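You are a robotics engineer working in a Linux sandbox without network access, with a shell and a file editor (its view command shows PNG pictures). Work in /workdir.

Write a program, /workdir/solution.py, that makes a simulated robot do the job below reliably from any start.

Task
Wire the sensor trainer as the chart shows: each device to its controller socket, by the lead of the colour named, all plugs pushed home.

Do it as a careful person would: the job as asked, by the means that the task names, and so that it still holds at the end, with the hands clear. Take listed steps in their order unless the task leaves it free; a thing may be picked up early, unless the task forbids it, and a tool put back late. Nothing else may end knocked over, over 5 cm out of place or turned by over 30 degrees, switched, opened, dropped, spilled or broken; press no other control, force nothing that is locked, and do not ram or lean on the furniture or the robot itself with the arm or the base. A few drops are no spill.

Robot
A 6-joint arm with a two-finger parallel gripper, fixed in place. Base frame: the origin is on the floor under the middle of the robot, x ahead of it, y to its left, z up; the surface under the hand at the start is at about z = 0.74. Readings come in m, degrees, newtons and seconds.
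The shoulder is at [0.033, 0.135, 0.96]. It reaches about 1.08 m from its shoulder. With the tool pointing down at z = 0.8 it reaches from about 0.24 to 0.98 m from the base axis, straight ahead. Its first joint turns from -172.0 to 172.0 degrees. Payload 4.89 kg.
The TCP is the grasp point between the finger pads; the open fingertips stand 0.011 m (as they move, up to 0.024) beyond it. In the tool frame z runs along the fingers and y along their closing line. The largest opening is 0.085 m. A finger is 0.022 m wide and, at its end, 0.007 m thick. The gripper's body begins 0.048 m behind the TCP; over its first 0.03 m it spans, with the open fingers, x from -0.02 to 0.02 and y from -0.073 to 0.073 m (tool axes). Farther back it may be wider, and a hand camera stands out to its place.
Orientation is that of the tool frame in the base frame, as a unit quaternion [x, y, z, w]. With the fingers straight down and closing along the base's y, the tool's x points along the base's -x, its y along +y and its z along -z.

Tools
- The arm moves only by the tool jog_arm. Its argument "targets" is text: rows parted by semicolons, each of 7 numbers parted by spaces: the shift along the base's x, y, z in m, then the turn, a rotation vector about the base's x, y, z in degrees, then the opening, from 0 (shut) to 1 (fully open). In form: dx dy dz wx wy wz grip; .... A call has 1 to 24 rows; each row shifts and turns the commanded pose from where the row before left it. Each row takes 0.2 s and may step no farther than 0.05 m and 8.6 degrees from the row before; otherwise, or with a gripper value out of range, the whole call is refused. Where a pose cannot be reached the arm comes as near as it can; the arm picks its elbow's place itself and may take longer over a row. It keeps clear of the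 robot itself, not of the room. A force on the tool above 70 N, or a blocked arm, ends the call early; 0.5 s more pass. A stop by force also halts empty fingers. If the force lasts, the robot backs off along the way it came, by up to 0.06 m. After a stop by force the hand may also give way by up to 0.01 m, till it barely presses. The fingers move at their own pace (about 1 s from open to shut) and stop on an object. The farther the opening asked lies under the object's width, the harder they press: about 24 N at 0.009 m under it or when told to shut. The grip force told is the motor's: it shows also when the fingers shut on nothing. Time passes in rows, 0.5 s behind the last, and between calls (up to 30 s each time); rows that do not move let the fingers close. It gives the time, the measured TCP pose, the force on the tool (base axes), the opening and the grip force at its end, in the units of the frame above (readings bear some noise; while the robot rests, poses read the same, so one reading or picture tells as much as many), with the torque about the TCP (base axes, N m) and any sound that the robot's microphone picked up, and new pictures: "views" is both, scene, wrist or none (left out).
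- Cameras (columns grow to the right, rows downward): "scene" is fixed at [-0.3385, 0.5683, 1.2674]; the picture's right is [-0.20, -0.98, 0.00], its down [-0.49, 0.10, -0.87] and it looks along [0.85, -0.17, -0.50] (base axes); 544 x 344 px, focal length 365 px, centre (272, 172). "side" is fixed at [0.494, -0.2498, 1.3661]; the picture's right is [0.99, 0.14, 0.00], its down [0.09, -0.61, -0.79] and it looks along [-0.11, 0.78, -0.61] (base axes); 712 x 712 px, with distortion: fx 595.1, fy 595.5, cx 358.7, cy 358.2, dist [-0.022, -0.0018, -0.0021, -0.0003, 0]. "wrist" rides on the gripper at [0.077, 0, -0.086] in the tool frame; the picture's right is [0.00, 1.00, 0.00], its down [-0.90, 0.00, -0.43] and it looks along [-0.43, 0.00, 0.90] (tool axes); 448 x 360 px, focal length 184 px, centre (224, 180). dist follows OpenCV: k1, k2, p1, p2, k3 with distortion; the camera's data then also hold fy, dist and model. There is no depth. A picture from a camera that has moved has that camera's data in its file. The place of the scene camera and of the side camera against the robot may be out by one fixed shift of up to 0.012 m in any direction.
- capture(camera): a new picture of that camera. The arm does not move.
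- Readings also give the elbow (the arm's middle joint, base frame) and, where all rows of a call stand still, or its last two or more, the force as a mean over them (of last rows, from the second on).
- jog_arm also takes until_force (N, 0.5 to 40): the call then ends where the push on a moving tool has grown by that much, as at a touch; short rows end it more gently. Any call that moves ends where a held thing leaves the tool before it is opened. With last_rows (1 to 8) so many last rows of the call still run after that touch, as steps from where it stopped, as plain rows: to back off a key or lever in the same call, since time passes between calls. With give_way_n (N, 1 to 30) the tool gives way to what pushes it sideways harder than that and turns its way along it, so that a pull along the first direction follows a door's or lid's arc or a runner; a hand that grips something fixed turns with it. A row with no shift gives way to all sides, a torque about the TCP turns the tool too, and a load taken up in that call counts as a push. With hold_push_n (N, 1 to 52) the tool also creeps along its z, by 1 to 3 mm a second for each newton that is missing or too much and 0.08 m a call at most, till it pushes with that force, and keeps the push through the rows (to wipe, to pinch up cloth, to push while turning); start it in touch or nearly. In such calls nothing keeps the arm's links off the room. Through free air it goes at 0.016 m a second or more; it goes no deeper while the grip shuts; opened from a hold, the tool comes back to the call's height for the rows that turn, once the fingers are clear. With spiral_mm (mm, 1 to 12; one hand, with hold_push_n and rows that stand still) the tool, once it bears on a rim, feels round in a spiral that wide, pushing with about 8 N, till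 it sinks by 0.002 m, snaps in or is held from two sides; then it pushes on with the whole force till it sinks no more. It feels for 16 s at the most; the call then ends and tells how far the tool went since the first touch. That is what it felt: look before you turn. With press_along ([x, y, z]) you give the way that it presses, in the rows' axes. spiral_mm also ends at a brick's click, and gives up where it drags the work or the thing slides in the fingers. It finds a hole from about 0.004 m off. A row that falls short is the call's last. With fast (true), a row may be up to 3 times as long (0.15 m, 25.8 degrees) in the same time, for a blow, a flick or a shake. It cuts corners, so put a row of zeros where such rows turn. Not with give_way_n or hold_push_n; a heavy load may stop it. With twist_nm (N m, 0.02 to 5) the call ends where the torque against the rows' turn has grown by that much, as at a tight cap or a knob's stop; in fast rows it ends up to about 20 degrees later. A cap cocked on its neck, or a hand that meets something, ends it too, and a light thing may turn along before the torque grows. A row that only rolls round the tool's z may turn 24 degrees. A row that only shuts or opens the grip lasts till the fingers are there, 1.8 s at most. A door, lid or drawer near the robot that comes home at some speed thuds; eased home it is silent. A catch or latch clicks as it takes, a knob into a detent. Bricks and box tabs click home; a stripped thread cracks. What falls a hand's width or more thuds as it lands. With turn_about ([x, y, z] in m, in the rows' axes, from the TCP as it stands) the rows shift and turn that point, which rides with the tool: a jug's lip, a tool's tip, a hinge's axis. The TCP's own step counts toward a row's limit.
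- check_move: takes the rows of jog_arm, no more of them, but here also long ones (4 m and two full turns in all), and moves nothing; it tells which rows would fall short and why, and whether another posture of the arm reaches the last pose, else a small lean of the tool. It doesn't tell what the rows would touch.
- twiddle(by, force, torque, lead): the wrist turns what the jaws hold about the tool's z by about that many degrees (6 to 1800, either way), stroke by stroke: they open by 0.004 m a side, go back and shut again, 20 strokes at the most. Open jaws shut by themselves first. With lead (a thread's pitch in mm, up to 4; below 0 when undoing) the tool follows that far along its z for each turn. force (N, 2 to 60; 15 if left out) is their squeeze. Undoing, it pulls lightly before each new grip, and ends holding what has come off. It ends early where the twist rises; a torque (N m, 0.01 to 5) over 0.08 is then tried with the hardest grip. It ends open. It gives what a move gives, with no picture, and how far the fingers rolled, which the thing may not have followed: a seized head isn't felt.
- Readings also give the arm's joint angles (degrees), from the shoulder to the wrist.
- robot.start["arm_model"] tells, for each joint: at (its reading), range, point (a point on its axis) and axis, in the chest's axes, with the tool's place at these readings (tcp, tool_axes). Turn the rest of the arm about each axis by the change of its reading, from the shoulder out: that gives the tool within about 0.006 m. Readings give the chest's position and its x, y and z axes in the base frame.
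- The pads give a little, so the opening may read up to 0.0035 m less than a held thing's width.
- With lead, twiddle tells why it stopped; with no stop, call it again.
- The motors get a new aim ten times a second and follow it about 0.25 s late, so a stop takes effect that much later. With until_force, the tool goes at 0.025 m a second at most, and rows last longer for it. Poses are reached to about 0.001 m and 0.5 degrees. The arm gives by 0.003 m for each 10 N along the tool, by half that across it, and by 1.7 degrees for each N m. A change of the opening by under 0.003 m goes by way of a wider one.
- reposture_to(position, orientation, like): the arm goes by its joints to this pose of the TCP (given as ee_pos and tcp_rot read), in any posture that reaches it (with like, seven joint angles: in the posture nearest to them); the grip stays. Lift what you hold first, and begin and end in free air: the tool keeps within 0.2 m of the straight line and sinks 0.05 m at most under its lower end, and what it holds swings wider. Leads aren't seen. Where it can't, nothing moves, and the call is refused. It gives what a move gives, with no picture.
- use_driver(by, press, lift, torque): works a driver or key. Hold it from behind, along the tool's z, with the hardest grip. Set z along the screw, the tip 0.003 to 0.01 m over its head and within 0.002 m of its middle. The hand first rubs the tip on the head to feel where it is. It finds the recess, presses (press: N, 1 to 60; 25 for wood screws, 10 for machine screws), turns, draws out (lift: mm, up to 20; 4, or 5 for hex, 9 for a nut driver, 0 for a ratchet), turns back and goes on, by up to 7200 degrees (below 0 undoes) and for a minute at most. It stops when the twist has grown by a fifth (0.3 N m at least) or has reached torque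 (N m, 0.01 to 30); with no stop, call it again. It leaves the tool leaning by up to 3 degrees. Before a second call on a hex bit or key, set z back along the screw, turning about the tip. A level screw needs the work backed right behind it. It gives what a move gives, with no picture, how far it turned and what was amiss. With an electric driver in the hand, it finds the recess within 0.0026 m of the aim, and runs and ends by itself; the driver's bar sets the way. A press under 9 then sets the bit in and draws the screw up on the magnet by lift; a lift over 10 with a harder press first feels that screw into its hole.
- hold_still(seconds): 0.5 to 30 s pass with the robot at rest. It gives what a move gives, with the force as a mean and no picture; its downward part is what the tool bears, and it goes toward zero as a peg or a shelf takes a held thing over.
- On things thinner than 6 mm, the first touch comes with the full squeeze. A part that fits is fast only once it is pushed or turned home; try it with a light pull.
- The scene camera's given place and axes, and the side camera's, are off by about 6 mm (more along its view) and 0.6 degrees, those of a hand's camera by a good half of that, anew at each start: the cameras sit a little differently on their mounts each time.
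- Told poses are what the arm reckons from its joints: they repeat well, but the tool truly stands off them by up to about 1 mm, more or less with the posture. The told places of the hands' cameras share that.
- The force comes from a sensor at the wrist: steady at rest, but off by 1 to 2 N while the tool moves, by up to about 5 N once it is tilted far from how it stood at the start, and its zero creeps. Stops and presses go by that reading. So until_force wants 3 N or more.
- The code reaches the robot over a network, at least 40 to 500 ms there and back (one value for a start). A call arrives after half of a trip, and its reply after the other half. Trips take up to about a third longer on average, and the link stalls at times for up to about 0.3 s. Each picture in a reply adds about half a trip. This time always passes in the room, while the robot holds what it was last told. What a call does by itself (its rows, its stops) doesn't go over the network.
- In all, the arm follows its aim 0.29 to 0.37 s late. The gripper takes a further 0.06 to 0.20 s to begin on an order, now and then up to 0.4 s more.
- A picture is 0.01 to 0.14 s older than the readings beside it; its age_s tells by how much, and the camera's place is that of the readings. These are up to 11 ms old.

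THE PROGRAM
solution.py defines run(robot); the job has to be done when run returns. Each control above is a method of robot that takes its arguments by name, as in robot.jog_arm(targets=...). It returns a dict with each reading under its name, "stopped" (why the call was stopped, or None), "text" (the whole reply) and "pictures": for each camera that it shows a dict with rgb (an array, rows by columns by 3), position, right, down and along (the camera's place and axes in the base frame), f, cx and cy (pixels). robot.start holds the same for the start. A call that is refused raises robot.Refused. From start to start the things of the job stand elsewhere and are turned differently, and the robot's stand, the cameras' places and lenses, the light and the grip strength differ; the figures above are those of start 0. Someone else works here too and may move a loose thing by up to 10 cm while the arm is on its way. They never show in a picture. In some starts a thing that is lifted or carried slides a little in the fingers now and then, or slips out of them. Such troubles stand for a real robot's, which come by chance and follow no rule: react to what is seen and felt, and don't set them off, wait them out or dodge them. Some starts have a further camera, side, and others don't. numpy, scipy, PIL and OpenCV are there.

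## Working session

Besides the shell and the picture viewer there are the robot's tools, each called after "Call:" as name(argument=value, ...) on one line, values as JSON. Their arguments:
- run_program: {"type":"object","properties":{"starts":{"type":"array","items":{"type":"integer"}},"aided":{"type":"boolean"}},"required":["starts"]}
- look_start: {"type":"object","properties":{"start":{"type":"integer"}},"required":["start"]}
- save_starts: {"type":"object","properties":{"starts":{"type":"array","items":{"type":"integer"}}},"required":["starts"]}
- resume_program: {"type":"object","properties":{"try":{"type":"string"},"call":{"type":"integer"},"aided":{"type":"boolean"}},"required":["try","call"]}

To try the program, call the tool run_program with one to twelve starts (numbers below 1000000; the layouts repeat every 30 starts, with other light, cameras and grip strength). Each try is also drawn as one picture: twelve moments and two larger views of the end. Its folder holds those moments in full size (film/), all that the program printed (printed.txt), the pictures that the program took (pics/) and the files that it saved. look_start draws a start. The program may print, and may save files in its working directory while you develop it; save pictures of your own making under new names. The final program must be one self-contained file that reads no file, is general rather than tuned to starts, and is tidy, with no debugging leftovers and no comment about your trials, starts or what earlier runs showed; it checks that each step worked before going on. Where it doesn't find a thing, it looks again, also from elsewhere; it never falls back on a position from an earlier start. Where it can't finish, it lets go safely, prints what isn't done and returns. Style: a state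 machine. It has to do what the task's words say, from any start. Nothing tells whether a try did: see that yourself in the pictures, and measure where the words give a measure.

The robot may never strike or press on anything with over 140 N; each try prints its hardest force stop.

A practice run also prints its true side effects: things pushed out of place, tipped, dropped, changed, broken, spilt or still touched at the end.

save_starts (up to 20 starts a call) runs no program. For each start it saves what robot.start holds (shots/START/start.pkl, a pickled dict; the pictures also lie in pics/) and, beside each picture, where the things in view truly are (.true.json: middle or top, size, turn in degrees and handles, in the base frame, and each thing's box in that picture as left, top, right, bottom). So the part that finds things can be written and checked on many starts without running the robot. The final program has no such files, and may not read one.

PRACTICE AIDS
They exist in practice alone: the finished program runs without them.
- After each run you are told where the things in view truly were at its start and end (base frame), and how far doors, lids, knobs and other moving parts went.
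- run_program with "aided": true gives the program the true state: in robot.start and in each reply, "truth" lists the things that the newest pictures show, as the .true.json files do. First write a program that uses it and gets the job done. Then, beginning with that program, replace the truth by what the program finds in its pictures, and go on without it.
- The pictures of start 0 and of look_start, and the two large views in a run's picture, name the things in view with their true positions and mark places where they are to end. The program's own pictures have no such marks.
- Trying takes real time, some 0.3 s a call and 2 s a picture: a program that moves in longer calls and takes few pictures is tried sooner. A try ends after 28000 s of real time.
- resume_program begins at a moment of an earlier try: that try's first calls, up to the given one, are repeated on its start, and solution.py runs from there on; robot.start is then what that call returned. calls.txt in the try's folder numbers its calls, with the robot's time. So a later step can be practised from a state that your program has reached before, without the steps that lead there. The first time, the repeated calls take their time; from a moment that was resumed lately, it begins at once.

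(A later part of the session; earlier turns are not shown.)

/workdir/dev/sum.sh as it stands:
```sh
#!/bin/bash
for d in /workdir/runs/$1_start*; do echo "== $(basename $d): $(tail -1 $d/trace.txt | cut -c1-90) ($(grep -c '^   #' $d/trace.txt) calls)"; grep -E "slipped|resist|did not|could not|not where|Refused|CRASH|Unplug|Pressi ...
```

Call:
run_program(starts=[57,59,50,30,32,34,36,37,38,40,41,42], aided=true)

```text
start 57: the program ran to its end; ended at 710 s after 293 calls; force stops 0; side effects: none; picture: runs/015_start57/film.png
truly, at the start (base frame, m): yellow lead middle [0.535, -0.011, 0.743]; yellow plug middle [0.652, 0.026, 0.747], turned -88.0 degrees; yellow plug middle [0.654, -0.042, 0.747], turned -88.0 degrees; green lead middle [0.552, 0.295, 0.743]; green plug middle [0.668, 0.335, 0.747], turned -87.0 degrees; green plug middle [0.672, 0.267, 0.747], turned -87.0 degrees; blue lead middle [0.541, -0.147, 0.743]; blue plug middle [0.654, -0.102, 0.747], turned -82.0 degrees; blue plug middle [0.664, -0.169, 0.747], turned -82.0 degrees; red lead middle [0.49, 0.171, 0.743]; red plug middle [0.613, 0.162, 0.747], turned -110.0 degrees; red plug middle [0.589, 0.098, 0.747], turned -110.0 degrees; white lead middle [0.398, -0.213, 0.741]; white plug middle [0.519, -0.193, 0.747], turned -97.0 degrees; white plug middle [0.511, -0.26, 0.747], turned -97.0 degrees
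truly, at the end (base frame, m): yellow lead middle [0.58, 0.175, 0.774]; yellow plug middle [0.685, 0.29, 0.79], turned -90.0 degrees; yellow plug middle [0.685, 0.064, 0.79], turned -90.0 degrees; green lead middle [0.592, 0.101, 0.769]; green plug middle [0.685, -0.02, 0.79], turned 88.0 degrees; green plug middle [0.685, 0.228, 0.79], turned -90.0 degrees; blue lead middle [0.576, 0.129, 0.766]; blue plug middle [0.685, 0.106, 0.79], turned -90.0 degrees; blue plug middle [0.685, 0.166, 0.79], turned -90.0 degrees; red lead middle [0.582, -0.162, 0.772]; red plug middle [0.685, -0.268, 0.79], turned -89.0 degrees; red plug middle [0.685, -0.062, 0.79], turned 93.0 degrees; white lead middle [0.578, -0.155, 0.771]; white plug middle [0.684, -0.206, 0.79], turned -90.0 degrees; white plug middle [0.685, -0.146, 0.79], turned -90.0 degrees; red tape gun middle [0.589, 0.544, 0.769], turned 10.0 degrees
real 929 s; All leads are wired as the chart shows.

start 59: the program ran to its end; ended at 747 s after 280 calls; force stops 0; side effects: none; picture: runs/015_start59/film.png
truly, at the start (base frame, m): yellow lead middle [0.597, -0.13, 0.743]; yellow plug middle [0.687, -0.046, 0.747], turned -63.0 degrees; yellow plug middle [0.718, -0.107, 0.747], turned -63.0 degrees; green lead middle [0.64, 0.145, 0.744]; green plug middle [0.758, 0.198, 0.747], turned -80.0 degrees; green plug middle [0.755, 0.132, 0.747], turned -79.0 degrees; blue lead middle [0.63, -0.292, 0.743]; blue plug middle [0.721, -0.21, 0.747], turned -64.0 degrees; blue plug middle [0.751, -0.271, 0.747], turned -64.0 degrees; red lead middle [0.631, 0.072, 0.744]; red plug middle [0.747, 0.084, 0.747], turned -104.0 degrees; red plug middle [0.747, 0.015, 0.747], turned -100.0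 degrees; white lead middle [0.645, -0.404, 0.743]; white plug middle [0.754, -0.347, 0.747], turned -79.0 degrees; white plug middle [0.767, -0.414, 0.747], turned -79.0 degrees
truly, at the end (base frame, m): yellow lead middle [0.682, 0.076, 0.769]; yellow plug middle [0.785, 0.19, 0.79], turned -90.0 degrees; yellow plug middle [0.785, -0.036, 0.79], turned -90.0 degrees; green lead middle [0.685, 0.005, 0.77]; green plug middle [0.784, 0.128, 0.79], turned -90.0 degrees; green plug middle [0.785, -0.12, 0.79], turned -90.0 degrees; blue lead middle [0.677, 0.03, 0.764]; blue plug middle [0.785, 0.006, 0.79], turned -90.0 degrees; blue plug middle [0.785, 0.066, 0.79], turned -90.0 degrees; red lead middle [0.679, -0.265, 0.766]; red plug middle [0.785, -0.162, 0.79], turned -90.0 degrees; red plug middle [0.785, -0.367, 0.79], turned -91.0 degrees; white lead middle [0.685, -0.272, 0.765]; white plug middle [0.785, -0.306, 0.79], turned -90.0 degrees; white plug middle [0.785, -0.246, 0.79], turned -90.0 degrees; red tape gun middle [0.689, 0.445, 0.769], turned 10.0 degrees
real 899 s; All leads are wired as the chart shows.

start 50: the program ran to its end; ended at 829 s after 339 calls; force stops 0; side effects: none; picture: runs/015_start50/film.png
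truly, at the start (base frame, m): yellow lead middle [0.728, -0.15, 0.743]; yellow plug middle [0.815, -0.064, 0.747], turned -62.0 degrees; yellow plug middle [0.848, -0.123, 0.747], turned -62.0 degrees; green lead middle [0.691, 0.236, 0.743]; green plug middle [0.814, 0.223, 0.747], turned -112.0 degrees; green plug middle [0.789, 0.16, 0.747], turned -112.0 degrees; blue lead middle [0.734, -0.25, 0.743]; blue plug middle [0.833, -0.177, 0.747], turned -69.0 degrees; blue plug middle [0.857, -0.24, 0.747], turned -69.0 degrees; red lead middle [0.749, 0.019, 0.743]; red plug middle [0.86, 0.072, 0.747], turned -81.0 degrees; red plug middle [0.871, 0.004, 0.747], turned -81.0 degrees; white lead middle [0.697, -0.362, 0.743]; white plug middle [0.818, -0.339, 0.747], turned -95.0 degrees; white plug middle [0.812, -0.407, 0.747], turned -95.0 degrees
truly, at the end (base frame, m): yellow lead middle [0.782, 0.081, 0.778]; yellow plug middle [0.885, -0.035, 0.79], turned -91.0 degrees; yellow plug middle [0.885, 0.19, 0.79], turned 90.0 degrees; green lead middle [0.784, 0.006, 0.774]; green plug middle [0.885, 0.128, 0.79], turned -90.0 degrees; green plug middle [0.885, -0.12, 0.79], turned -91.0 degrees; blue lead middle [0.77, 0.037, 0.768]; blue plug middle [0.885, 0.006, 0.789], turned 90.0 degrees; blue plug middle [0.885, 0.066, 0.79], turned 90.0 degrees; red lead middle [0.778, -0.265, 0.77]; red plug middle [0.885, -0.162, 0.79], turned -90.0 degrees; red plug middle [0.885, -0.367, 0.79], turned -91.0 degrees; white lead middle [0.77, -0.278, 0.765]; white plug middle [0.885, -0.246, 0.79], turned -90.0 degrees; white plug middle [0.885, -0.306, 0.79], turned -90.0 degrees; wiring chart middle [1.12, 0.019, 0.873], turned -80.0 degrees
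real 986 s; All leads are wired as the chart shows.

start 30: the program ran to its end; ended at 712 s after 272 calls; force stops 0; side effects: none; picture: runs/015_start30/film.png
truly, at the start (base frame, m): yellow lead middle [0.391, 0.345, 0.743]; yellow plug middle [0.431, 0.462, 0.747], turned -35.0 degrees; yellow plug middle [0.487, 0.422, 0.747], turned -35.0 degrees; green lead middle [0.101, 0.566, 0.743]; green plug middle [0.206, 0.629, 0.747], turned -75.0 degrees; green plug middle [0.224, 0.564, 0.747], turned -75.0 degrees; blue lead middle [0.486, 0.284, 0.743]; blue plug middle [0.545, 0.393, 0.747], turned -44.0 degrees; blue plug middle [0.593, 0.345, 0.747], turned -45.0 degrees; red lead middle [0.316, 0.538, 0.743]; red plug middle [0.366, 0.651, 0.747], turned -40.0 degrees; red plug middle [0.418, 0.607, 0.747], turned -40.0 degrees; white lead middle [0.526, 0.144, 0.743]; white plug middle [0.535, 0.266, 0.747], turned -20.0 degrees; white plug middle [0.598, 0.243, 0.747], turned -20.0 degrees
truly, at the end (base frame, m): yellow lead middle [0.323, 0.573, 0.77]; yellow plug middle [0.474, 0.565, 0.79], turned -45.0 degrees; yellow plug middle [0.314, 0.724, 0.79], turned 137.0 degrees; green lead middle [0.373, 0.52, 0.779]; green plug middle [0.357, 0.679, 0.789], turned -54.0 degrees; green plug middle [0.534, 0.505, 0.79], turned -45.0 degrees; blue lead middle [0.343, 0.534, 0.766]; blue plug middle [0.402, 0.637, 0.79], turned -45.0 degrees; blue plug middle [0.445, 0.594, 0.79], turned -45.0 degrees; red lead middle [0.561, 0.327, 0.77]; red plug middle [0.563, 0.476, 0.79], turned -45.0 degrees; red plug middle [0.709, 0.33, 0.79], turned -45.0 degrees; white lead middle [0.565, 0.312, 0.765]; white plug middle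 [0.623, 0.416, 0.79], turned -45.0 degrees; white plug middle [0.665, 0.374, 0.79], turned -44.0 degrees; red tape gun middle [0.067, 0.836, 0.769], turned 55.0 degrees
real 891 s; All leads are wired as the chart shows.

start 32: the program ran to its end; ended at 840 s after 285 calls; force stops 0; side effects: none; picture: runs/015_start32/film.png
truly, at the start (base frame, m): yellow lead middle [0.7, 0.006, 0.743]; yellow plug middle [0.822, -0.004, 0.747], turned -111.0 degrees; yellow plug middle [0.798, -0.067, 0.747], turned -111.0 degrees; green lead middle [0.625, 0.243, 0.743]; green plug middle [0.739, 0.29, 0.747], turned -84.0 degrees; green plug middle [0.747, 0.222, 0.747], turned -84.0 degrees; blue lead middle [0.579, -0.057, 0.743]; blue plug middle [0.702, -0.045, 0.747], turned -100.0 degrees; blue plug middle [0.69, -0.112, 0.747], turned -100.0 degrees; red lead middle [0.678, 0.124, 0.743]; red plug middle [0.8, 0.14, 0.747], turned -99.0 degrees; red plug middle [0.79, 0.073, 0.747], turned -99.0 degrees; white lead middle [0.703, -0.338, 0.743]; white plug middle [0.824, -0.316, 0.747], turned -95.0 degrees; white plug middle [0.818, -0.383, 0.747], turned -95.0 degrees
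truly, at the end (base frame, m): yellow lead middle [0.737, 0.132, 0.779]; yellow plug middle [0.835, 0.014, 0.79], turned -90.0 degrees; yellow plug middle [0.835, 0.24, 0.79], turned 91.0 degrees; green lead middle [0.74, 0.05, 0.769]; green plug middle [0.835, -0.07, 0.79], turned 89.0 degrees; green plug middle [0.835, 0.178, 0.79], turned -90.0 degrees; blue lead middle [0.72, 0.08, 0.766]; blue plug middle [0.835, 0.116, 0.79], turned -90.0 degrees; blue plug middle [0.835, 0.056, 0.79], turned -90.0 degrees; red lead middle [0.728, -0.215, 0.77]; red plug middle [0.835, -0.112, 0.79], turned -90.0 degrees; red plug middle [0.835, -0.318, 0.79], turned -91.0 degrees; white lead middle [0.72, -0.228, 0.765]; white plug middle [0.835, -0.196, 0.79], turned -90.0 degrees; white plug middle [0.835, -0.256, 0.79], turned -90.0 degrees; red tape gun middle [0.739, 0.494, 0.769], turned 10.0 degrees
real 1054 s; All leads are wired as the chart shows.

start 34: the program ran to its end; ended at 668 s after 260 calls; force stops 0; side effects: none; picture: runs/015_start34/film.png
truly, at the start (base frame, m): yellow lead middle [0.594, -0.097, 0.743]; yellow plug middle [0.717, -0.099, 0.747], turned -107.0 degrees; yellow plug middle [0.697, -0.163, 0.747], turned -107.0 degrees; green lead middle [0.492, 0.093, 0.743]; green plug middle [0.609, 0.131, 0.747], turned -88.0 degrees; green plug middle [0.612, 0.063, 0.747], turned -88.0 degrees; blue lead middle [0.589, -0.234, 0.743]; blue plug middle [0.711, -0.251, 0.747], turned -114.0 degrees; blue plug middle [0.684, -0.313, 0.747], turned -114.0 degrees; red lead middle [0.575, -0.001, 0.743]; red plug middle [0.681, 0.061, 0.747], turned -75.0 degrees; red plug middle [0.699, -0.005, 0.747], turned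 -75.0 degrees; white lead middle [0.483, -0.406, 0.743]; white plug middle [0.59, -0.346, 0.747], turned -77.0 degrees; white plug middle [0.606, -0.411, 0.747], turned -77.0 degrees
truly, at the end (base frame, m): yellow lead middle [0.65, 0.026, 0.779]; yellow plug middle [0.735, 0.14, 0.79], turned 89.0 degrees; yellow plug middle [0.735, -0.086, 0.79], turned -90.0 degrees; green lead middle [0.636, -0.044, 0.769]; green plug middle [0.735, 0.079, 0.79], turned -91.0 degrees; green plug middle [0.735, -0.17, 0.79], turned -91.0 degrees; blue lead middle [0.626, -0.009, 0.763]; blue plug middle [0.735, -0.044, 0.79], turned -90.0 degrees; blue plug middle [0.733, 0.016, 0.789], turned -88.0 degrees; red lead middle [0.629, -0.312, 0.767]; red plug middle [0.735, -0.212, 0.79], turned -90.0 degrees; red plug middle [0.735, -0.418, 0.79], turned -90.0 degrees; white lead middle [0.62, -0.327, 0.766]; white plug middle [0.735, -0.296, 0.79], turned -90.0 degrees; white plug middle [0.735, -0.356, 0.79], turned -90.0 degrees; red tape gun middle [0.639, 0.394, 0.769], turned 10.0 degrees
real 834 s; All leads are wired as the chart shows.

start 36: the program ran to its end; ended at 2337 s after 848 calls; force stops 0; side effects: none; picture: runs/015_start36/film.png
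truly, at the start (base frame, m): yellow lead middle [0.502, -0.063, 0.743]; yellow plug middle [0.618, -0.104, 0.747], turned -125.0 degrees; yellow plug middle [0.578, -0.159, 0.747], turned -124.0 degrees; green lead middle [0.495, 0.062, 0.744]; green plug middle [0.572, 0.158, 0.747], turned -54.0 degrees; green plug middle [0.611, 0.103, 0.747], turned -54.0 degrees; blue lead middle [0.542, -0.24, 0.743]; blue plug middle [0.664, -0.224, 0.747], turned -98.0 degrees; blue plug middle [0.654, -0.291, 0.747], turned -98.0 degrees; red lead middle [0.451, -0.007, 0.745]; red plug middle [0.572, 0.018, 0.748], turned -93.0 degrees; red plug middle [0.567, -0.048, 0.747], turned -97.0 degrees; white lead middle [0.452, -0.268, 0.744]; white plug middle [0.574, -0.261, 0.747], turned -104.0 degrees; white plug middle [0.56, -0.328, 0.747], turned -103.0 degrees
truly, at the end (base frame, m): yellow lead middle [0.586, 0.028, 0.765]; yellow plug middle [0.685, 0.14, 0.79], turned -91.0 degrees; yellow plug middle [0.685, -0.086, 0.79], turned 89.0 degrees; green lead middle [0.587, -0.046, 0.766]; green plug middle [0.685, 0.078, 0.79], turned -90.0 degrees; green plug middle [0.685, -0.17, 0.79], turned -90.0 degrees; blue lead middle [0.586, -0.06, 0.771]; blue plug middle [0.625, 0.012, 0.75], turned -54.0 degrees; blue plug middle [0.685, -0.044, 0.79], turned -90.0 degrees; red lead middle [0.599, 0.302, 0.764]; red plug middle [0.669, 0.207, 0.747], turned -159.0 degrees; red plug middle [0.631, 0.195, 0.747], turned -146.0 degrees; white lead middle [0.499, -0.398, 0.743]; white plug middle [0.603, -0.349, 0.747], turned -87.0 degrees; white plug middle [0.628, -0.41, 0.747], turned -86.0 degrees
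real 3082 s; Not done: the blue lead into METAL SENSOR, the red lead into SIGNAL LAMP, the red lead into OUT 1, the white lead into BUZZER, the white lead into OUT 3

start 37: the program ran to its end; ended at 658 s after 235 calls; force stops 0; side effects: none; picture: runs/015_start37/film.png
truly, at the start (base frame, m): yellow lead middle [0.392, -0.424, 0.745]; yellow plug middle [0.506, -0.454, 0.747], turned -116.0 degrees; yellow plug middle [0.477, -0.515, 0.747], turned -116.0 degrees; green lead middle [0.509, -0.194, 0.743]; green plug middle [0.63, -0.216, 0.747], turned -116.0 degrees; green plug middle [0.6, -0.277, 0.747], turned -116.0 degrees; blue lead middle [0.292, -0.453, 0.743]; blue plug middle [0.393, -0.524, 0.747], turned -141.0 degrees; blue plug middle [0.34, -0.566, 0.747], turned -141.0 degrees; red lead middle [0.358, -0.287, 0.742]; red plug middle [0.461, -0.354, 0.747], turned -139.0 degrees; red plug middle [0.41, -0.398, 0.747], turned -139.0 degrees; white lead middle [0.204, -0.523, 0.743]; white plug middle [0.292, -0.609, 0.747], turned -150.0 degrees; white plug middle [0.233, -0.643, 0.747], turned -150.0 degrees; red tape gun middle [0.836, -0.067, 0.769], turned -35.0 degrees
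truly, at the end (base frame, m): yellow lead middle [0.573, -0.319, 0.77]; yellow plug middle [0.724, -0.314, 0.79], turned -135.0 degrees; yellow plug middle [0.565, -0.474, 0.79], turned -136.0 degrees; green lead middle [0.523, -0.376, 0.77]; green plug middle [0.681, -0.358, 0.791], turned -135.0 degrees; green plug middle [0.505, -0.534, 0.79], turned -135.0 degrees; blue lead middle [0.547, -0.333, 0.764]; blue plug middle [0.637, -0.402, 0.79], turned -135.0 degrees; blue plug middle [0.595, -0.445, 0.79], turned -135.0 degrees; red lead middle [0.327, -0.561, 0.77]; red plug middle [0.476, -0.563, 0.79], turned -135.0 degrees; red plug middle [0.33, -0.709, 0.79], turned -135.0 degrees; white lead middle [0.313, -0.564, 0.765]; white plug middle [0.416, -0.623, 0.79], turned -135.0 degrees; white plug middle [0.374, -0.665, 0.79], turned -135.0 degrees; red tape gun middle [0.836, -0.067, 0.769], turned -35.0 degrees
real 794 s; All leads are wired as the chart shows.

start 38: the program ran to its end; ended at 1077 s after 372 calls; force stops 0; side effects: none; picture: runs/015_start38/film.png
truly, at the start (base frame, m): yellow lead middle [0.576, -0.124, 0.743]; yellow plug middle [0.697, -0.102, 0.747], turned -96.0 degrees; yellow plug middle [0.69, -0.169, 0.747], turned -96.0 degrees; green lead middle [0.485, 0.153, 0.743]; green plug middle [0.608, 0.161, 0.747], turned -102.0 degrees; green plug middle [0.593, 0.095, 0.747], turned -102.0 degrees; blue lead middle [0.549, -0.254, 0.743]; blue plug middle [0.673, -0.257, 0.747], turned -108.0 degrees; blue plug middle [0.652, -0.322, 0.747], turned -108.0 degrees; red lead middle [0.584, -0.023, 0.743]; red plug middle [0.69, 0.039, 0.747], turned -76.0 degrees; red plug middle [0.707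, -0.027, 0.747], turned -76.0 degrees; white lead middle [0.571, -0.355, 0.743]; white plug middle [0.693, -0.369, 0.747], turned -112.0 degrees; white plug middle [0.668, -0.432, 0.747], turned -112.0 degrees
truly, at the end (base frame, m): yellow lead middle [0.634, 0.022, 0.778]; yellow plug middle [0.735, -0.085, 0.79], turned 89.0 degrees; yellow plug middle [0.735, 0.141, 0.79], turned -91.0 degrees; green lead middle [0.64, -0.05, 0.776]; green plug middle [0.735, -0.169, 0.79], turned 88.0 degrees; green plug middle [0.735, 0.078, 0.79], turned -90.0 degrees; blue lead middle [0.626, -0.018, 0.764]; blue plug middle [0.733, -0.043, 0.79], turned -91.0 degrees; blue plug middle [0.735, 0.017, 0.79], turned -91.0 degrees; red lead middle [0.632, -0.306, 0.774]; red plug middle [0.735, -0.418, 0.79], turned -91.0 degrees; red plug middle [0.735, -0.212, 0.79], turned 90.0 degrees; white lead middle [0.622, -0.324, 0.76]; white plug middle [0.735, -0.296, 0.789], turned -91.0 degrees; white plug middle [0.735, -0.356, 0.789], turned -89.0 degrees; wiring chart middle [0.954, -0.079, 0.873], turned -87.0 degrees
real 1252 s; All leads are wired as the chart shows.

start 40: the program ran to its end; ended at 1109 s after 397 calls; force stops 0; side effects: none; picture: runs/015_start40/film.png
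truly, at the start (base frame, m): yellow lead middle [0.618, -0.049, 0.744]; yellow plug middle [0.739, -0.076, 0.747], turned -117.0 degrees; yellow plug middle [0.704, -0.135, 0.747], turned -121.0 degrees; green lead middle [0.587, 0.198, 0.743]; green plug middle [0.71, 0.186, 0.747], turned -111.0 degrees; green plug middle [0.685, 0.123, 0.747], turned -111.0 degrees; blue lead middle [0.629, -0.248, 0.743]; blue plug middle [0.736, -0.188, 0.747], turned -77.0 degrees; blue plug middle [0.752, -0.254, 0.747], turned -77.0 degrees; red lead middle [0.619, 0.018, 0.744]; red plug middle [0.743, 0.047, 0.747], turned -91.0 degrees; red plug middle [0.731, -0.009, 0.747], turned -85.0 degrees; white lead middle [0.633, -0.387, 0.743]; white plug middle [0.744, -0.334, 0.747], turned -81.0 degrees; white plug middle [0.755, -0.401, 0.747], turned -81.0 degrees
truly, at the end (base frame, m): yellow lead middle [0.688, 0.083, 0.775]; yellow plug middle [0.785, -0.036, 0.79], turned -90.0 degrees; yellow plug middle [0.785, 0.19, 0.79], turned 90.0 degrees; green lead middle [0.691, 0.0, 0.773]; green plug middle [0.785, -0.12, 0.79], turned 89.0 degrees; green plug middle [0.785, 0.128, 0.79], turned -89.0 degrees; blue lead middle [0.676, 0.029, 0.764]; blue plug middle [0.785, 0.006, 0.79], turned -90.0 degrees; blue plug middle [0.784, 0.066, 0.79], turned -89.0 degrees; red lead middle [0.679, -0.267, 0.766]; red plug middle [0.785, -0.162, 0.79], turned -89.0 degrees; red plug middle [0.785, -0.368, 0.79], turned -90.0 degrees; white lead middle [0.684, -0.274, 0.767]; white plug middle [0.785, -0.306, 0.79], turned -90.0 degrees; white plug middle [0.785, -0.246, 0.79], turned -90.0 degrees; red tape gun middle [0.689, 0.444, 0.769], turned 10.0 degrees
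real 1180 s; All leads are wired as the chart shows.

start 41: the program ran to its end; ended at 822 s after 275 calls; force stops 0; side effects: none; picture: runs/015_start41/film.png
truly, at the start (base frame, m): yellow lead middle [0.669, -0.077, 0.743]; yellow plug middle [0.792, -0.073, 0.747], turned -104.0 degrees; yellow plug middle [0.775, -0.139, 0.747], turned -104.0 degrees; green lead middle [0.66, 0.227, 0.743]; green plug middle [0.782, 0.208, 0.747], turned -115.0 degrees; green plug middle [0.753, 0.146, 0.747], turned -115.0 degrees; blue lead middle [0.596, -0.232, 0.743]; blue plug middle [0.702, -0.171, 0.747], turned -75.0 degrees; blue plug middle [0.72, -0.235, 0.747], turned -79.0 degrees; red lead middle [0.642, 0.081, 0.743]; red plug middle [0.764, 0.095, 0.747], turned -99.0 degrees; red plug middle [0.753, 0.028, 0.747], turned -99.0 degrees; white lead middle [0.674, -0.297, 0.743]; white plug middle [0.788, -0.251, 0.747], turned -85.0 degrees; white plug middle [0.794, -0.319, 0.747], turned -85.0 degrees
truly, at the end (base frame, m): yellow lead middle [0.735, 0.082, 0.773]; yellow plug middle [0.835, -0.035, 0.79], turned -91.0 degrees; yellow plug middle [0.835, 0.19, 0.79], turned 92.0 degrees; green lead middle [0.737, 0.0, 0.775]; green plug middle [0.835, -0.12, 0.79], turned 90.0 degrees; green plug middle [0.835, 0.128, 0.79], turned -89.0 degrees; blue lead middle [0.726, 0.03, 0.767]; blue plug middle [0.835, 0.006, 0.79], turned -90.0 degrees; blue plug middle [0.835, 0.066, 0.79], turned -90.0 degrees; red lead middle [0.732, -0.262, 0.771]; red plug middle [0.835, -0.368, 0.79], turned -90.0 degrees; red plug middle [0.835, -0.162, 0.79], turned 92.0 degrees; white lead middle [0.731, -0.257, 0.77]; white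 plug middle [0.834, -0.306, 0.791], turned -89.0 degrees; white plug middle [0.835, -0.246, 0.79], turned -90.0 degrees; red tape gun middle [0.739, 0.444, 0.769], turned 10.0 degrees
real 1036 s; All leads are wired as the chart shows.

start 42: the program ran to its end; ended at 712 s after 283 calls; force stops 0; side effects: none; picture: runs/015_start42/film.png
truly, at the start (base frame, m): yellow lead middle [0.634, 0.03, 0.743]; yellow plug middle [0.753, -0.004, 0.747], turned -122.0 degrees; yellow plug middle [0.717, -0.061, 0.747], turned -122.0 degrees; green lead middle [0.716, 0.31, 0.743]; green plug middle [0.839, 0.312, 0.747], turned -105.0 degrees; green plug middle [0.822, 0.247, 0.747], turned -105.0 degrees; blue lead middle [0.703, -0.084, 0.743]; blue plug middle [0.826, -0.077, 0.747], turned -103.0 degrees; blue plug middle [0.812, -0.143, 0.747], turned -103.0 degrees; red lead middle [0.633, 0.145, 0.743]; red plug middle [0.756, 0.158, 0.747], turned -100.0 degrees; red plug middle [0.743, 0.091, 0.747], turned -100.0 degrees; white lead middle [0.694, -0.36, 0.743]; white plug middle [0.805, -0.307, 0.747], turned -81.0 degrees; white plug middle [0.816, -0.374, 0.747], turned -81.0 degrees
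truly, at the end (base frame, m): yellow lead middle [0.733, 0.13, 0.766]; yellow plug middle [0.834, 0.24, 0.79], turned -90.0 degrees; yellow plug middle [0.835, 0.014, 0.79], turned -90.0 degrees; green lead middle [0.737, 0.045, 0.804]; green plug middle [0.835, -0.069, 0.79], turned 89.0 degrees; green plug middle [0.835, 0.178, 0.79], turned -89.0 degrees; blue lead middle [0.733, 0.055, 0.791]; blue plug middle [0.835, 0.116, 0.79], turned -89.0 degrees; blue plug middle [0.835, 0.056, 0.79], turned -90.0 degrees; red lead middle [0.728, -0.216, 0.771]; red plug middle [0.835, -0.112, 0.79], turned -90.0 degrees; red plug middle [0.835, -0.317, 0.79], turned -91.0 degrees; white lead middle [0.72, -0.226, 0.769]; white plug middle [0.835, -0.256, 0.79], turned 90.0 degrees; white plug middle [0.835, -0.196, 0.79], turned 90.0 degrees; wiring chart middle [1.054, 0.017, 0.873], turned -93.0 degrees
real 877 s; All leads are wired as the chart shows.
```

```bash
cd /workdir; dev/sum.sh 015 12 | grep -v "slipped" | cut -c1-110; grep -c Drawing runs/015_start*/trace.txt
```

```text
== 015_start30: All leads are wired as the chart shows. (265 calls)
      1 CHAOS drop at [0.4257, 0.454, 0.7899]
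      1 CHAOS drop at [0.6767, 0.3377, 1.2691]
      1 CHAOS drop at [0.507, 0.4807, 1.1896]
      1 CHAOS half seated 0.0095 None
== 015_start32: All leads are wired as the chart shows. (278 calls)
      1 CHAOS drop at [0.7365, -0.0104, 0.9608]
      1 CHAOS drop at [0.7816, 0.093, 1.2707]
      1 CHAOS half seated 0.0075 None
      2 CHAOS ungraspable
      1 Unplugging the green lead to lay it out anew.
      1 CHAOS drop at [0.7876, -0.0682, 1.2711]
== 015_start34: All leads are wired as the chart shows. (254 calls)
      1 CHAOS drop at [0.6458, -0.1291, 1.093]
      1 CHAOS drop at [0.6971, -0.0437, 0.8157]
      1 CHAOS drop at [0.6373, -0.0384, 0.8904]
== 015_start36: Not done: the blue lead into METAL SENSOR, the red lead into SIGNAL LAMP, the red lead int (84
      1 CHAOS drop at [0.5753, 0.0904, 1.0142]
      1 CHAOS drop at [0.6577, 0.1892, 1.1704]
      4 The green plug could not be gripped.
      1 CHAOS half seated 0.007 None
      2 CHAOS ungraspable
      1 Unplugging the green lead to lay it out anew.
      1 CHAOS drop at [0.6544, -0.0862, 0.8107]
      1 The blue plug did not go in.
      1 The blue plug met resistance on its way.
== 015_start37: All leads are wired as the chart shows. (230 calls)
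      1 CHAOS drop at [0.3788, -0.5198, 0.8809]
      1 CHAOS drop at [0.7284, -0.1781, 0.9688]
      1 CHAOS half seated 0.0097 None
== 015_start38: All leads are wired as the chart shows. (365 calls)
      1 CHAOS drop at [0.6889, -0.0996, 0.8125]
      1 CHAOS drop at [0.6436, -0.3184, 0.8125]
      1 CHAOS half seated 0.0093 None
      1 CHAOS drop at [0.6885, -0.416, 1.27]
      2 CHAOS ungraspable
      1 Unplugging the yellow lead to lay it out anew.
      2 The red plug is not where it seemed to be, or out of reach.
      2 The red plug did not go in.
== 015_start40: All leads are wired as the chart shows. (389 calls)
      1 CHAOS drop at [0.7475, 0.0047, 0.8159]
      1 CHAOS half seated 0.0094 None
      1 CHAOS drop at [0.6673, -0.1208, 1.0932]
      1 The green plug could not be gripped.
      2 The green plug could not be gripped.
      1 CHAOS drop at [0.7404, -0.1208, 1.2706]
      1 CHAOS half seated 0.0077 None
== 015_start41: All leads are wired as the chart shows. (269 calls)
      1 CHAOS drop at [0.7455, 0.1983, 0.9682]
      1 CHAOS drop at [0.7824, 0.2908, 1.2693]
      1 CHAOS drop at [0.7893, -0.2444, 1.269]
      2 CHAOS ungraspable
      1 Unplugging the green lead to lay it out anew.
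== 015_start42: All leads are wired as the chart shows. (279 calls)
      2 CHAOS ungraspable
      1 Unplugging the white lead to lay it out anew.
      1 CHAOS drop at [0.7676, -0.248, 1.0138]
      1 CHAOS drop at [0.7422, -0.2923, 0.877]
== 015_start50: All leads are wired as the chart shows. (332 calls)
      1 CHAOS drop at [0.801, -0.1798, 1.2479]
      2 The blue plug could not be gripped.
      1 CHAOS drop at [0.7805, -0.2631, 1.0852]
      1 CHAOS drop at [0.7894, -0.2323, 0.974]
      2 CHAOS ungraspable
      1 Unplugging the blue lead to lay it out anew.
      1 CHAOS half seated 0.0075 None
== 015_start57: All leads are wired as the chart shows. (287 calls)
      1 CHAOS drop at [0.5938, -0.2822, 0.9685]
      1 CHAOS drop at [0.639, -0.0217, 1.2706]
      1 CHAOS drop at [0.6382, 0.2896, 1.2707]
== 015_start59: All leads are wired as the chart shows. (273 calls)
      1 CHAOS drop at [0.7479, 0.2462, 1.1605]
      1 CHAOS drop at [0.69, -0.2961, 0.8852]
      1 CHAOS drop at [0.7203, -0.162, 1.1609]
      1 CHAOS half seated 0.0069 None
runs/015_start30/trace.txt:0
runs/015_start32/trace.txt:0
runs/015_start34/trace.txt:0
runs/015_start36/trace.txt:1
runs/015_start37/trace.txt:0
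runs/015_start38/trace.txt:1
runs/015_start40/trace.txt:1
runs/015_start41/trace.txt:0
runs/015_start42/trace.txt:0
runs/015_start50/trace.txt:1
runs/015_start57/trace.txt:0
runs/015_start59/trace.txt:0
```

```bash
cd /workdir; grep -vE "^   #|seated" runs/015_start36/trace.txt | cut -c1-130 | sed -n 6,75p
```

```text
Lifting the green lead to lay it aside.
   errand green [-0.329 -0.127] 36 score 0.98 None rest [ 0.28  -0.071] mate [ 0.22  -0.071] seen yyggbbrrww
CHAOS drop at [0.5753, 0.0904, 1.0142]
The green plug slipped out of the fingers.
Lifting the red lead to lay it aside.
   errand red [-0.198 -0.128] -15 score 0.96 None rest [-0.42  -0.071] mate [-0.36  -0.071] seen yyggbbrrww
CHAOS drop at [0.6577, 0.1892, 1.1704]
The red plug slipped out of the fingers.
Lifting the yellow lead to lay it aside.
   errand yellow [-0.01  -0.121] -33 score 0.93 None rest [ 0.28  -0.071] mate [ 0.22  -0.071] seen yyggbbrrww
Lifting the green lead to IN 4.
   errand green [-0.274 -0.091] 72 score 0.96 IN 4 rest [-0.003 -0.098] mate [-0.248 -0.1  ] seen yyggbbrrww
The green plug could not be gripped.
Lifting the green lead to IN 4.
   errand green [-0.245 -0.082] 45 score 0.88 IN 4 rest [-0.003 -0.1  ] mate [-0.248 -0.1  ] seen yyggbbrrww
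The green plug could not be gripped.
Lifting the green lead to IN 4.
   errand green [-0.275 -0.092] 75 score 0.98 IN 4 rest [-0.003 -0.1  ] mate [-0.248 -0.1  ] seen yyggbbrrww
The green plug could not be gripped.
Lifting the green lead to IN 4.
   errand green [-0.244 -0.08 ] 40 score 0.94 IN 4 rest [-0.003 -0.1  ] mate [-0.248 -0.1  ] seen yyggbbrrww
The green plug could not be gripped.
   errand green [-0.275 -0.093] 78 score 0.98 None rest None mate None seen yyggbbrrww
Drawing the green lead into the open by its cable.
Lifting the green lead to IN 4.
   errand green [-0.268 -0.102] 60 score 0.97 IN 4 rest [-0.003 -0.1  ] mate [-0.248 -0.1  ] seen yyggbbrrww
The green plug is in IN 4.
CHAOS ungraspable
   errand green [-0.269 -0.102] 58 score 0.94 IN 4 rest [-0.003 -0.1  ] mate [-0.248 -0.1  ] seen yygbbrrww
CHAOS ungraspable
Unplugging the green lead to lay it out anew.
   errand green [ 0.    -0.015] 0 score 1.00 IN 4 rest [-0.003 -0.1  ] mate [-0.248 -0.1  ] seen yygbbrrww
The green plug is in IN 4.
   errand green [-0.241 -0.117] 55 score 0.97 START BUTTON rest [-0.248 -0.1  ] mate None seen yygbbrrww
The green plug is in START BUTTON.
Lifting the yellow lead to IN 2.
   errand yellow [ 0.218 -0.095] 9 score 0.90 IN 2 rest [-0.093 -0.092] mate [-0.311 -0.1  ] seen yybbrrww
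CHAOS drop at [0.6544, -0.0862, 0.8107]
The yellow plug slipped out of the fingers.
Lifting the yellow lead to IN 2.
   errand yellow [-0.284 -0.106] 55 score 0.92 IN 2 rest [-0.092 -0.092] mate [-0.311 -0.1  ] seen yybbrrww
The yellow plug is in IN 2.
   errand yellow [-0.309 -0.116] 57 score 0.94 LIGHT SENSOR rest [-0.311 -0.1  ] mate None seen ybbrrww
The yellow plug is in LIGHT SENSOR.
Lifting the white lead to lay it aside.
   errand white [ 0.158 -0.139] -12 score 1.00 None rest [ 0.24  -0.071] mate [ 0.18  -0.071] seen bbrrww
Lifting the blue lead to IN 1.
   errand blue [ 0.121 -0.045] -8 score 0.90 IN 1 rest [-0.105 -0.118] mate [-0.177 -0.071] seen bbrrww
The blue plug is in IN 1.
   errand blue [-0.135 -0.055] -32 score 0.69 METAL SENSOR rest [-0.177 -0.071] mate None seen brrww
The blue plug did not go in.
   errand blue [-0.187 -0.05 ] -21 score 0.74 METAL SENSOR rest [-0.179 -0.071] mate None seen brrww
The blue plug met resistance on its way.
Pressing the plug in IN 4 home again.
Pressing the plug in START BUTTON home again.
Pressing the plug in IN 2 home again.
Pressing the plug in LIGHT SENSOR home again.
Pressing the plug in IN 1 home again.
   errand blue [-0.189 -0.061] -5 score 0.81 METAL SENSOR rest [-0.177 -0.071] mate None seen brrww
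The blue plug did not go in.
   errand blue [-0.189 -0.061] -9 score 0.80 METAL SENSOR rest [-0.177 -0.071] mate None seen brrww
Unplugging the blue lead to lay it out anew.
   errand blue [-0.126 -0.015] 0 score 1.00 IN 1 rest [-0.135 -0.071] mate [-0.179 -0.077] seen brww
The blue plug is in IN 1.
   errand blue [-0.188 -0.076] 34 score 0.92 METAL SENSOR rest [-0.179 -0.077] mate None seen brww
The blue plug did not go in.
   errand blue [-0.184 -0.081] 48 score 0.94 METAL SENSOR rest [-0.179 -0.077] mate None seen brww
The blue plug did not go in.
   errand blue [-0.188 -0.08 ] 40 score 0.75 METAL SENSOR rest [-0.179 -0.077] mate None seen brww
Unplugging the blue lead to lay it out anew.
```

```bash
cd /workdir; n=$(grep -n "did not go in" runs/015_start36/trace.txt | head -1 | cut -d: -f1); sed -n "$((n-22)),$((n+3))p" runs/015_start36/trace.txt | cut -c1-220; echo; n=$(grep -n "did not go in" runs/015_start36/trace.txt | sed -n 3p | cut -d: -f1); sed -n "$((n-22)),$((n+3))p" runs/015_start36/trace.txt | cut -c1-220; ls runs/015_start36/film
```

```text
   #249 plug_in t=653 (-126.7 -23.5 69.2) F(-0.7 -1.1 0.1) w28.5    (-135 -59 11 y-29 t69) (-127 -15 49 y0 t90)
   #250 plug_in t=654 (-126.7 -19.1 159.5) F(-1.0 -1.0 -0.3) w28.5    (-135 -59 11 y-29 t69) (-127 -15 49 y0 t90)
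   #251 look_over_bench t=656 (-279.7 -121.1 252.7) F(0.2 -0.9 -0.8) w28.5 v   
   #252 look_over_bench t=658 (-9.1 -120.8 252.7) F(-0.6 -0.7 -0.1) w28.5 v   
   #253 look_over_bench t=661 (259.4 -120.7 252.9) F(-0.9 -0.9 -0.2) w28.5 v   
   errand blue [-0.135 -0.055] -32 score 0.69 METAL SENSOR rest [-0.177 -0.071] mate None seen brrww
   #254 pick_up t=666 (-140.4 -63.5 80.3) F(-1.0 -0.6 0.5) w28.5 v   
   #255 pick_up t=667 (-133.8 -65.6 81.5) F(-1.4 -0.7 0.1) w28.5 v   
   #256 grip t=668 (-137.9 -65.3 55.9) F(-0.7 -0.6 1.1) w28.5    (-134 -52 10 y-27 t75) (-127 -15 49 y0 t90)
   #257 grip t=670 (-137.5 -65.3 34.5) F(-0.9 -0.8 0.7) w28.5 u   (-134 -51 9 y-27 t76) (-127 -15 49 y0 t90)
   #258 grip t=672 (-137.3 -65.4 25.3) F(-0.5 -0.6 1.0) w28.5 u in row 7: the force on the tool changed by as much as was aske  (-134 -51 9 y-27 t76) (-127 -15 49 y0 t90)
   #259 grip t=673 (-137.4 -65.3 26.3) F(-0.4 -1.0 -0.1) w28.5    (-134 -51 9 y-26 t76) (-127 -15 49 y0 t90)
   #260 grip t=674 (-137.4 -65.4 26.3) F(-0.1 -1.0 -0.3) w14.0    (-131 -50 10 y-30 t76) (-127 -15 49 y0 t90)
   #261 carry t=680 (-177.1 -79.4 106.3) F(0.5 -0.6 -0.8) w14.0 u   (-176 -63 90 y-11 t76) (-129 -17 53 y-6 t80)
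   #262 carry t=681 (-185.3 -80.0 110.0) F(0.3 -1.2 -1.0) w14.0 u   (-186 -63 93 y-6 t76) (-129 -17 52 y-6 t81)
   #263 plug_in t=683 (-185.6 -44.9 70.0) F(0.3 -1.6 0.0) w14.0    (-186 -28 53 y-6 t76) (-130 -17 50 y-8 t88)
   #264 plug_in t=685 (-186.4 -38.6 70.7) F(-0.0 -1.5 0.3) w13.7 u in row 6: the force on the tool changed by as much as was aske  (-187 -22 54 y-5 t77) (-131 -17 50 y-9 t89)
   #265 plug_in t=689 (-186.4 -36.2 70.6) F(-1.9 -13.7 4.5) w13.7 hp   (-187 -20 54 y-5 t77) (-130 -17 49 y-8 t89)
   #266 plug_in t=691 (-185.2 -40.5 69.4) F(0.5 -2.4 -0.1) w13.7    (-186 -24 53 y-5 t77) (-130 -17 49 y-8 t89)
   #267 plug_in t=692 (-186.4 -38.6 70.1) F(-0.0 -0.5 -0.4) w14.0 u in row 3: the force on the tool changed by as much as was aske  (-187 -22 54 y-4 t79) (-130 -17 49 y-9 t89)
   #268 plug_in t=709 (-190.0 -34.8 72.2) F(-0.3 -8.8 -0.2) w14.0 hps   (-189 -20 55 y-10 t76) (-130 -17 49 y-7 t90)
   #269 plug_in t=711 (-186.5 -41.7 71.5) F(-0.0 -0.6 -0.1) w14.0    (-186 -27 54 y-9 t76) (-130 -17 49 y-7 t90)
The blue plug did not go in.
   #270 set_down t=713 (-176.7 -77.8 57.0) F(-0.9 -0.8 0.0) w14.0    (-177 -62 41 y-5 t79) (-128 -17 49 y-2 t90)
   #271 set_down t=716 (-176.9 -77.6 25.7) F(-0.3 -1.2 0.9) w14.0 u in row 9: the force on the tool changed by as much as was aske  (-177 -61 10 y-5 t79) (-128 -17 49 y-1 t90)
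   #272 set_down t=717 (-176.9 -77.6 25.6) F(-0.3 -1.2 0.5) w27.7    (-180 -61 9 y-18 t78) (-128 -17 49 y-1 t90)

   #378 plug_in t=986 (-126.8 -24.0 68.6) F(-4.3 -12.0 4.5) w14.0 hp  snap (-190 -79 10 y27 t75) (-127 -15 49 y0 t90)
The blue plug is in IN 1.
   #379 plug_in t=989 (-126.8 -24.0 68.7) F(-0.7 -0.8 -0.1) w28.1    (-190 -79 10 y27 t74) (-127 -15 49 y0 t90)
   #380 plug_in t=990 (-125.7 -19.5 159.0) F(-0.6 -0.9 -0.3) w28.1    (-190 -79 10 y27 t74) (-127 -15 49 y0 t90)
   #381 look_over_bench t=992 (-379.8 -121.1 252.8) F(-0.0 -1.1 -0.2) w28.1 v   
   #382 look_over_bench t=995 (-110.8 -120.4 253.0) F(-0.6 -1.0 -0.3) w28.1 v   
   #383 look_over_bench t=998 (160.5 -120.4 251.8) F(-0.3 -1.0 -0.5) w28.1 v   
   errand blue [-0.188 -0.076] 34 score 0.92 METAL SENSOR rest [-0.179 -0.077] mate None seen brww
   #384 pick_up t=1002 (-182.3 -85.0 81.3) F(0.2 -0.9 -0.1) w28.1 v   
   #385 grip t=1004 (-188.0 -81.0 56.0) F(-0.6 -0.6 -0.4) w27.7    (-192 -79 9 y30 t77) (-127 -15 49 y0 t90)
   #386 grip t=1006 (-188.2 -81.1 34.1) F(-0.8 -0.4 -0.4) w27.7 u   (-192 -80 9 y31 t79) (-127 -15 49 y0 t90)
   #387 grip t=1008 (-188.1 -81.1 25.2) F(-0.4 -0.9 0.7) w27.7 u in row 7: the force on the tool changed by as much as was aske  (-192 -79 9 y32 t79) (-127 -15 49 y0 t90)
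   #388 grip t=1009 (-188.0 -81.2 25.8) F(-0.4 -0.5 0.6) w27.7    (-192 -79 9 y33 t79) (-127 -15 49 y0 t90)
   #389 grip t=1010 (-188.0 -81.2 25.8) F(-0.4 -0.2 0.3) w14.0    (-190 -78 9 y27 t79) (-127 -15 49 y0 t90)
   #390 carry t=1015 (-186.4 -80.2 110.0) F(-1.1 -0.9 -0.8) w14.0 u   (-187 -77 93 y3 t80) (-127 -15 49 y0 t90)
   #391 plug_in t=1017 (-185.9 -45.1 69.2) F(-1.1 -0.1 -0.4) w14.0    (-186 -42 52 y3 t80) (-127 -15 49 y0 t90)
   #392 plug_in t=1020 (-186.6 -25.6 70.3) F(-2.8 0.0 2.3) w13.7 u in row 12: the force on the tool changed by as much as was ask  (-187 -22 53 y3 t81) (-127 -15 49 y0 t90)
   #393 plug_in t=1024 (-186.8 -22.7 70.5) F(-2.3 -13.9 4.5) w14.0 hp   (-187 -20 53 y3 t80) (-127 -15 49 y0 t90)
   #394 plug_in t=1025 (-185.0 -40.5 68.2) F(-0.8 -0.6 -0.2) w14.0    (-185 -37 51 y3 t81) (-127 -15 49 y0 t90)
   #395 plug_in t=1028 (-186.6 -26.8 69.8) F(-2.2 -0.4 2.3) w13.7 u in row 9: the force on the tool changed by as much as was aske  (-187 -24 53 y3 t82) (-127 -15 49 y0 t90)
   #396 plug_in t=1038 (-187.9 -19.7 73.5) F(-2.2 -10.0 1.2) w13.7 hps in row 16: it sank and bears again, or is held from two sides;  (-188 -19 56 y4 t73) (-127 -15 49 y0 t90)
   #397 plug_in t=1040 (-186.6 -44.5 69.7) F(-0.7 -0.2 -0.2) w13.7    (-187 -44 52 y4 t73) (-127 -15 49 y0 t90)
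The blue plug did not go in.
   #398 set_down t=1042 (-178.4 -87.0 55.4) F(-0.5 -0.8 -0.1) w14.0    (-179 -84 38 y3 t81) (-127 -15 49 y0 t90)
   #399 set_down t=1045 (-178.2 -87.5 25.6) F(-1.1 -0.4 0.4) w14.0 u in row 9: the force on the tool changed by as much as was aske  (-179 -84 8 y3 t81) (-127 -15 49 y0 t90)
   #400 set_down t=1046 (-178.2 -87.6 25.6) F(-1.3 -0.6 0.2) w27.7    (-179 -83 9 y31 t80) (-127 -15 49 y0 t90)
00_0s.png
01_57s.png
02_128s.png
03_205s.png
04_330s.png
05_511s.png
06_788s.png
07_975s.png
08_1206s.png
09_1485s.png
10_1931s.png
11_2337s.png
```

```bash
cd /workdir; grep -vE "^   #|seated" runs/015_start38/trace.txt | cut -c1-130 | grep -A14 -m1 "not where"; n=$(grep -n "did not go in" runs/015_start38/trace.txt | head -1 | cut -d: -f1); sed -n "$((n-22)),$((n+3))p" runs/015_start38/trace.txt | cut -c1-220; for s in 36 50; do grep -A8 Drawing runs/015_start$s/trace.txt | cut -c1-200; done
```

```text
The red plug is not where it seemed to be, or out of reach.
Lifting the red lead to SIGNAL LAMP.
   errand red [ 0.233 -0.078] -108 score 0.73 SIGNAL LAMP rest [ 0.247 -0.1  ] mate [ 0.042 -0.1  ] seen rr
The red plug is not where it seemed to be, or out of reach.
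   errand red [ 0.233 -0.078] -108 score 0.75 None rest None mate None seen rr
Drawing the red lead into the open by its cable.
Lifting the red lead to SIGNAL LAMP.
   errand red [ 0.23  -0.132] -121 score 0.90 SIGNAL LAMP rest [ 0.247 -0.1  ] mate [ 0.042 -0.1  ] seen rr
The red plug did not go in.
Lifting the red lead to SIGNAL LAMP.
   errand red [ 0.242 -0.099] -18 score 0.87 SIGNAL LAMP rest [ 0.247 -0.1  ] mate [ 0.042 -0.1  ] seen rr
The red plug did not go in.
Lifting the red lead to SIGNAL LAMP.
   errand red [ 0.059 -0.118] 45 score 0.90 SIGNAL LAMP rest [ 0.247 -0.1  ] mate [ 0.042 -0.1  ] seen rr
The red plug is in SIGNAL LAMP.
   #279 look_over_bench t=784 (-10.1 -121.6 252.4) F(0.7 0.9 -0.9) w28.1 v   
   #280 look_over_bench t=786 (-280.0 -120.4 252.6) F(0.6 0.6 -1.5) w28.1 v   
Lifting the red lead to SIGNAL LAMP.
   errand red [ 0.23  -0.132] -121 score 0.90 SIGNAL LAMP rest [ 0.247 -0.1  ] mate [ 0.042 -0.1  ] seen rr
   #281 pick_up t=792 (221.1 -127.1 81.3) F(0.8 0.0 -1.7) w28.1 v   
   #282 grip t=794 (225.6 -130.3 55.7) F(1.0 1.1 -0.6) w28.1    (235 -85 14 y-144 t56) (231 -132 11 y-146 t71)
   #283 grip t=796 (225.7 -130.1 34.2) F(0.6 0.4 -1.4) w28.1 u   (235 -85 14 y-144 t56) (231 -132 11 y-146 t71)
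   #284 grip t=798 (225.7 -130.1 24.1) F(0.9 -0.3 -0.4) w28.1 u in row 7: the force on the tool changed by as much as was aske  (235 -85 14 y-144 t56) (231 -132 11 y-146 t71)
   #285 grip t=799 (225.6 -129.9 25.0) F(1.2 -0.4 -0.9) w28.1    (235 -85 14 y-144 t56) (231 -132 11 y-146 t71)
   #286 grip t=801 (225.6 -129.9 25.0) F(1.0 -0.1 -0.8) w14.3    (235 -85 14 y-144 t56) (231 -132 11 y-146 t71)
   #287 lift_lead t=811 (187.5 -80.3 249.5) F(0.0 -0.1 -2.4) w14.3 u   (232 -83 10 y21 t77) (187 -69 237 y-6 t87)
   #288 lift_lead t=824 (232.5 -100.9 529.1) F(-0.3 -0.5 -2.8) w14.3 u   (222 -149 122 y-144 t7) (231 -86 521 y27 t107)
   #289 lay_mate t=828 (41.1 -61.2 529.4) F(-0.2 -0.8 -2.9) w14.3    (-5 -107 124 y-149 t13) (40 -47 521 y27 t107)
   #290 lay_mate t=834 (94.5 -143.3 243.6) F(0.3 -0.3 -1.0) w14.3    (29 -136 6 y10 t90) (94 -133 231 y-10 t84)
   #291 lay_mate t=837 (247.6 -101.1 120.4) F(0.9 0.3 -1.9) w14.3    (39 -131 6 y34 t90) (247 -93 106 y-28 t72)
   #292 plug_in t=840 (247.6 -46.2 68.4) F(0.4 0.1 -1.6) w14.3    (41 -131 6 y41 t88) (247 -38 54 y-28 t72)
   #293 plug_in t=843 (247.2 -30.2 68.3) F(0.1 -0.5 -2.2) w14.3 u in row 11: the force on the tool changed by as much as was ask  (41 -131 6 y43 t88) (247 -22 54 y-28 t72)
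   #294 plug_in t=847 (249.6 -26.6 70.7) F(3.4 -14.1 2.2) w14.0 hp   (41 -131 6 y42 t90) (249 -19 56 y-29 t73)
   #295 plug_in t=849 (245.6 -39.9 66.9) F(0.4 0.3 -2.2) w14.0    (41 -130 6 y44 t88) (245 -32 52 y-28 t73)
   #296 plug_in t=851 (246.9 -30.0 67.2) F(-0.1 -1.5 -1.4) w14.0 u in row 8: the force on the tool changed by as much as was aske  (42 -130 6 y44 t88) (247 -22 52 y-28 t73)
   #297 plug_in t=862 (251.0 -26.0 71.7) F(0.2 -8.9 0.3) w14.0 hps in row 16: it sank and bears again, or is held from two sides;  (41 -130 6 y44 t90) (250 -19 57 y-32 t71)
   #298 plug_in t=864 (247.4 -44.3 68.6) F(-0.2 -0.1 -1.0) w14.0    (42 -130 6 y45 t88) (247 -38 54 y-32 t71)
The red plug did not go in.
   #299 set_down t=866 (247.2 -109.6 54.5) F(0.3 0.2 -0.8) w14.0    (47 -126 6 y46 t90) (247 -102 40 y-29 t73)
   #300 set_down t=869 (247.6 -109.3 24.9) F(0.2 -0.5 -0.7) w14.0 u in row 9: the force on the tool changed by as much as was aske  (47 -126 6 y46 t90) (247 -102 10 y-29 t73)
   #301 set_down t=871 (247.5 -109.2 24.9) F(0.4 -0.1 -1.0) w27.6    (47 -126 6 y45 t89) (244 -100 8 y-19 t80)
Drawing the green lead into the open by its cable.
   #92 pull_free t=221 (-186.1 -146.3 76.9) F(0.2 -0.6 0.1) w17.5    (-245 -81 7 y39 t88) (-277 -92 6 y75 t90)
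   #93 pull_free t=224 (-185.8 -146.4 25.4) F(0.5 -0.7 0.1) w17.5 u in row 14: the force on the tool changed by as much as was ask  (-245 -81 7 y39 t88) (-277 -92 6 y75 t90)
   #94 pull_free t=225 (-185.6 -146.1 26.7) F(0.5 -1.1 -0.4) w17.5    (-245 -81 7 y39 t88) (-277 -92 6 y75 t90)
   #95 pull_free t=226 (-185.6 -146.1 26.8) F(0.2 -0.6 -0.3) w2.3    (-245 -81 7 y40 t88) (-277 -92 6 y76 t90)
   #96 pull_free t=231 (-187.8 -198.4 76.8) F(-0.0 -0.2 0.3) w2.3 u   (-222 -128 15 y3 t54) (-269 -103 6 y56 t90)
   #97 pull_free t=234 (-187.7 -197.8 31.7) F(-0.3 -0.3 -0.2) w2.3 u   (-229 -120 11 y22 t86) (-269 -103 6 y57 t90)
   #98 pull_free t=236 (-187.7 -197.7 30.8) F(0.0 -0.4 -0.2) w28.5    (-229 -118 9 y21 t78) (-269 -103 6 y57 t90)
   #99 pull_free t=237 (-187.8 -198.3 161.1) F(0.1 -0.6 0.2) w28.5    (-229 -118 9 y21 t78) (-269 -103 6 y57 t90)
Drawing the blue lead into the open by its cable.
   #78 pull_free t=197 (111.8 -91.7 74.4) F(-1.1 -0.0 -0.1) w17.9    (65 -147 5 y100 t90) (61 -124 5 y121 t90)
   #79 pull_free t=201 (111.1 -92.4 24.9) F(-0.9 -0.9 0.5) w17.9 u in row 14: the force on the tool changed by as much as was ask  (65 -147 5 y100 t90) (61 -124 5 y121 t90)
   #80 pull_free t=202 (111.4 -92.4 26.0) F(-0.3 -0.7 -0.1) w17.9    (65 -147 5 y100 t90) (61 -124 5 y121 t90)
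   #81 pull_free t=203 (111.3 -92.4 26.0) F(-0.3 -0.5 -0.5) w2.7    (65 -147 5 y100 t90) (61 -124 5 y123 t90)
   #82 pull_free t=208 (157.1 -134.9 76.2) F(-0.9 -0.4 -0.4) w2.7 u   (68 -151 5 y99 t90) (110 -157 28 y120 t50)
   #83 pull_free t=210 (175.0 -151.8 76.3) F(-1.6 0.3 -0.1) w2.7 u   (68 -151 5 y99 t90) (128 -172 27 y121 t49)
   #84 pull_free t=213 (174.8 -151.4 30.7) F(-1.5 -0.4 -0.7) w2.7 u   (68 -151 5 y99 t90) (122 -179 6 y116 t89)
   #85 pull_free t=214 (174.8 -151.4 30.7) F(-1.2 -0.4 -0.5) w28.1    (68 -151 5 y99 t90) (122 -180 6 y126 t87)
```

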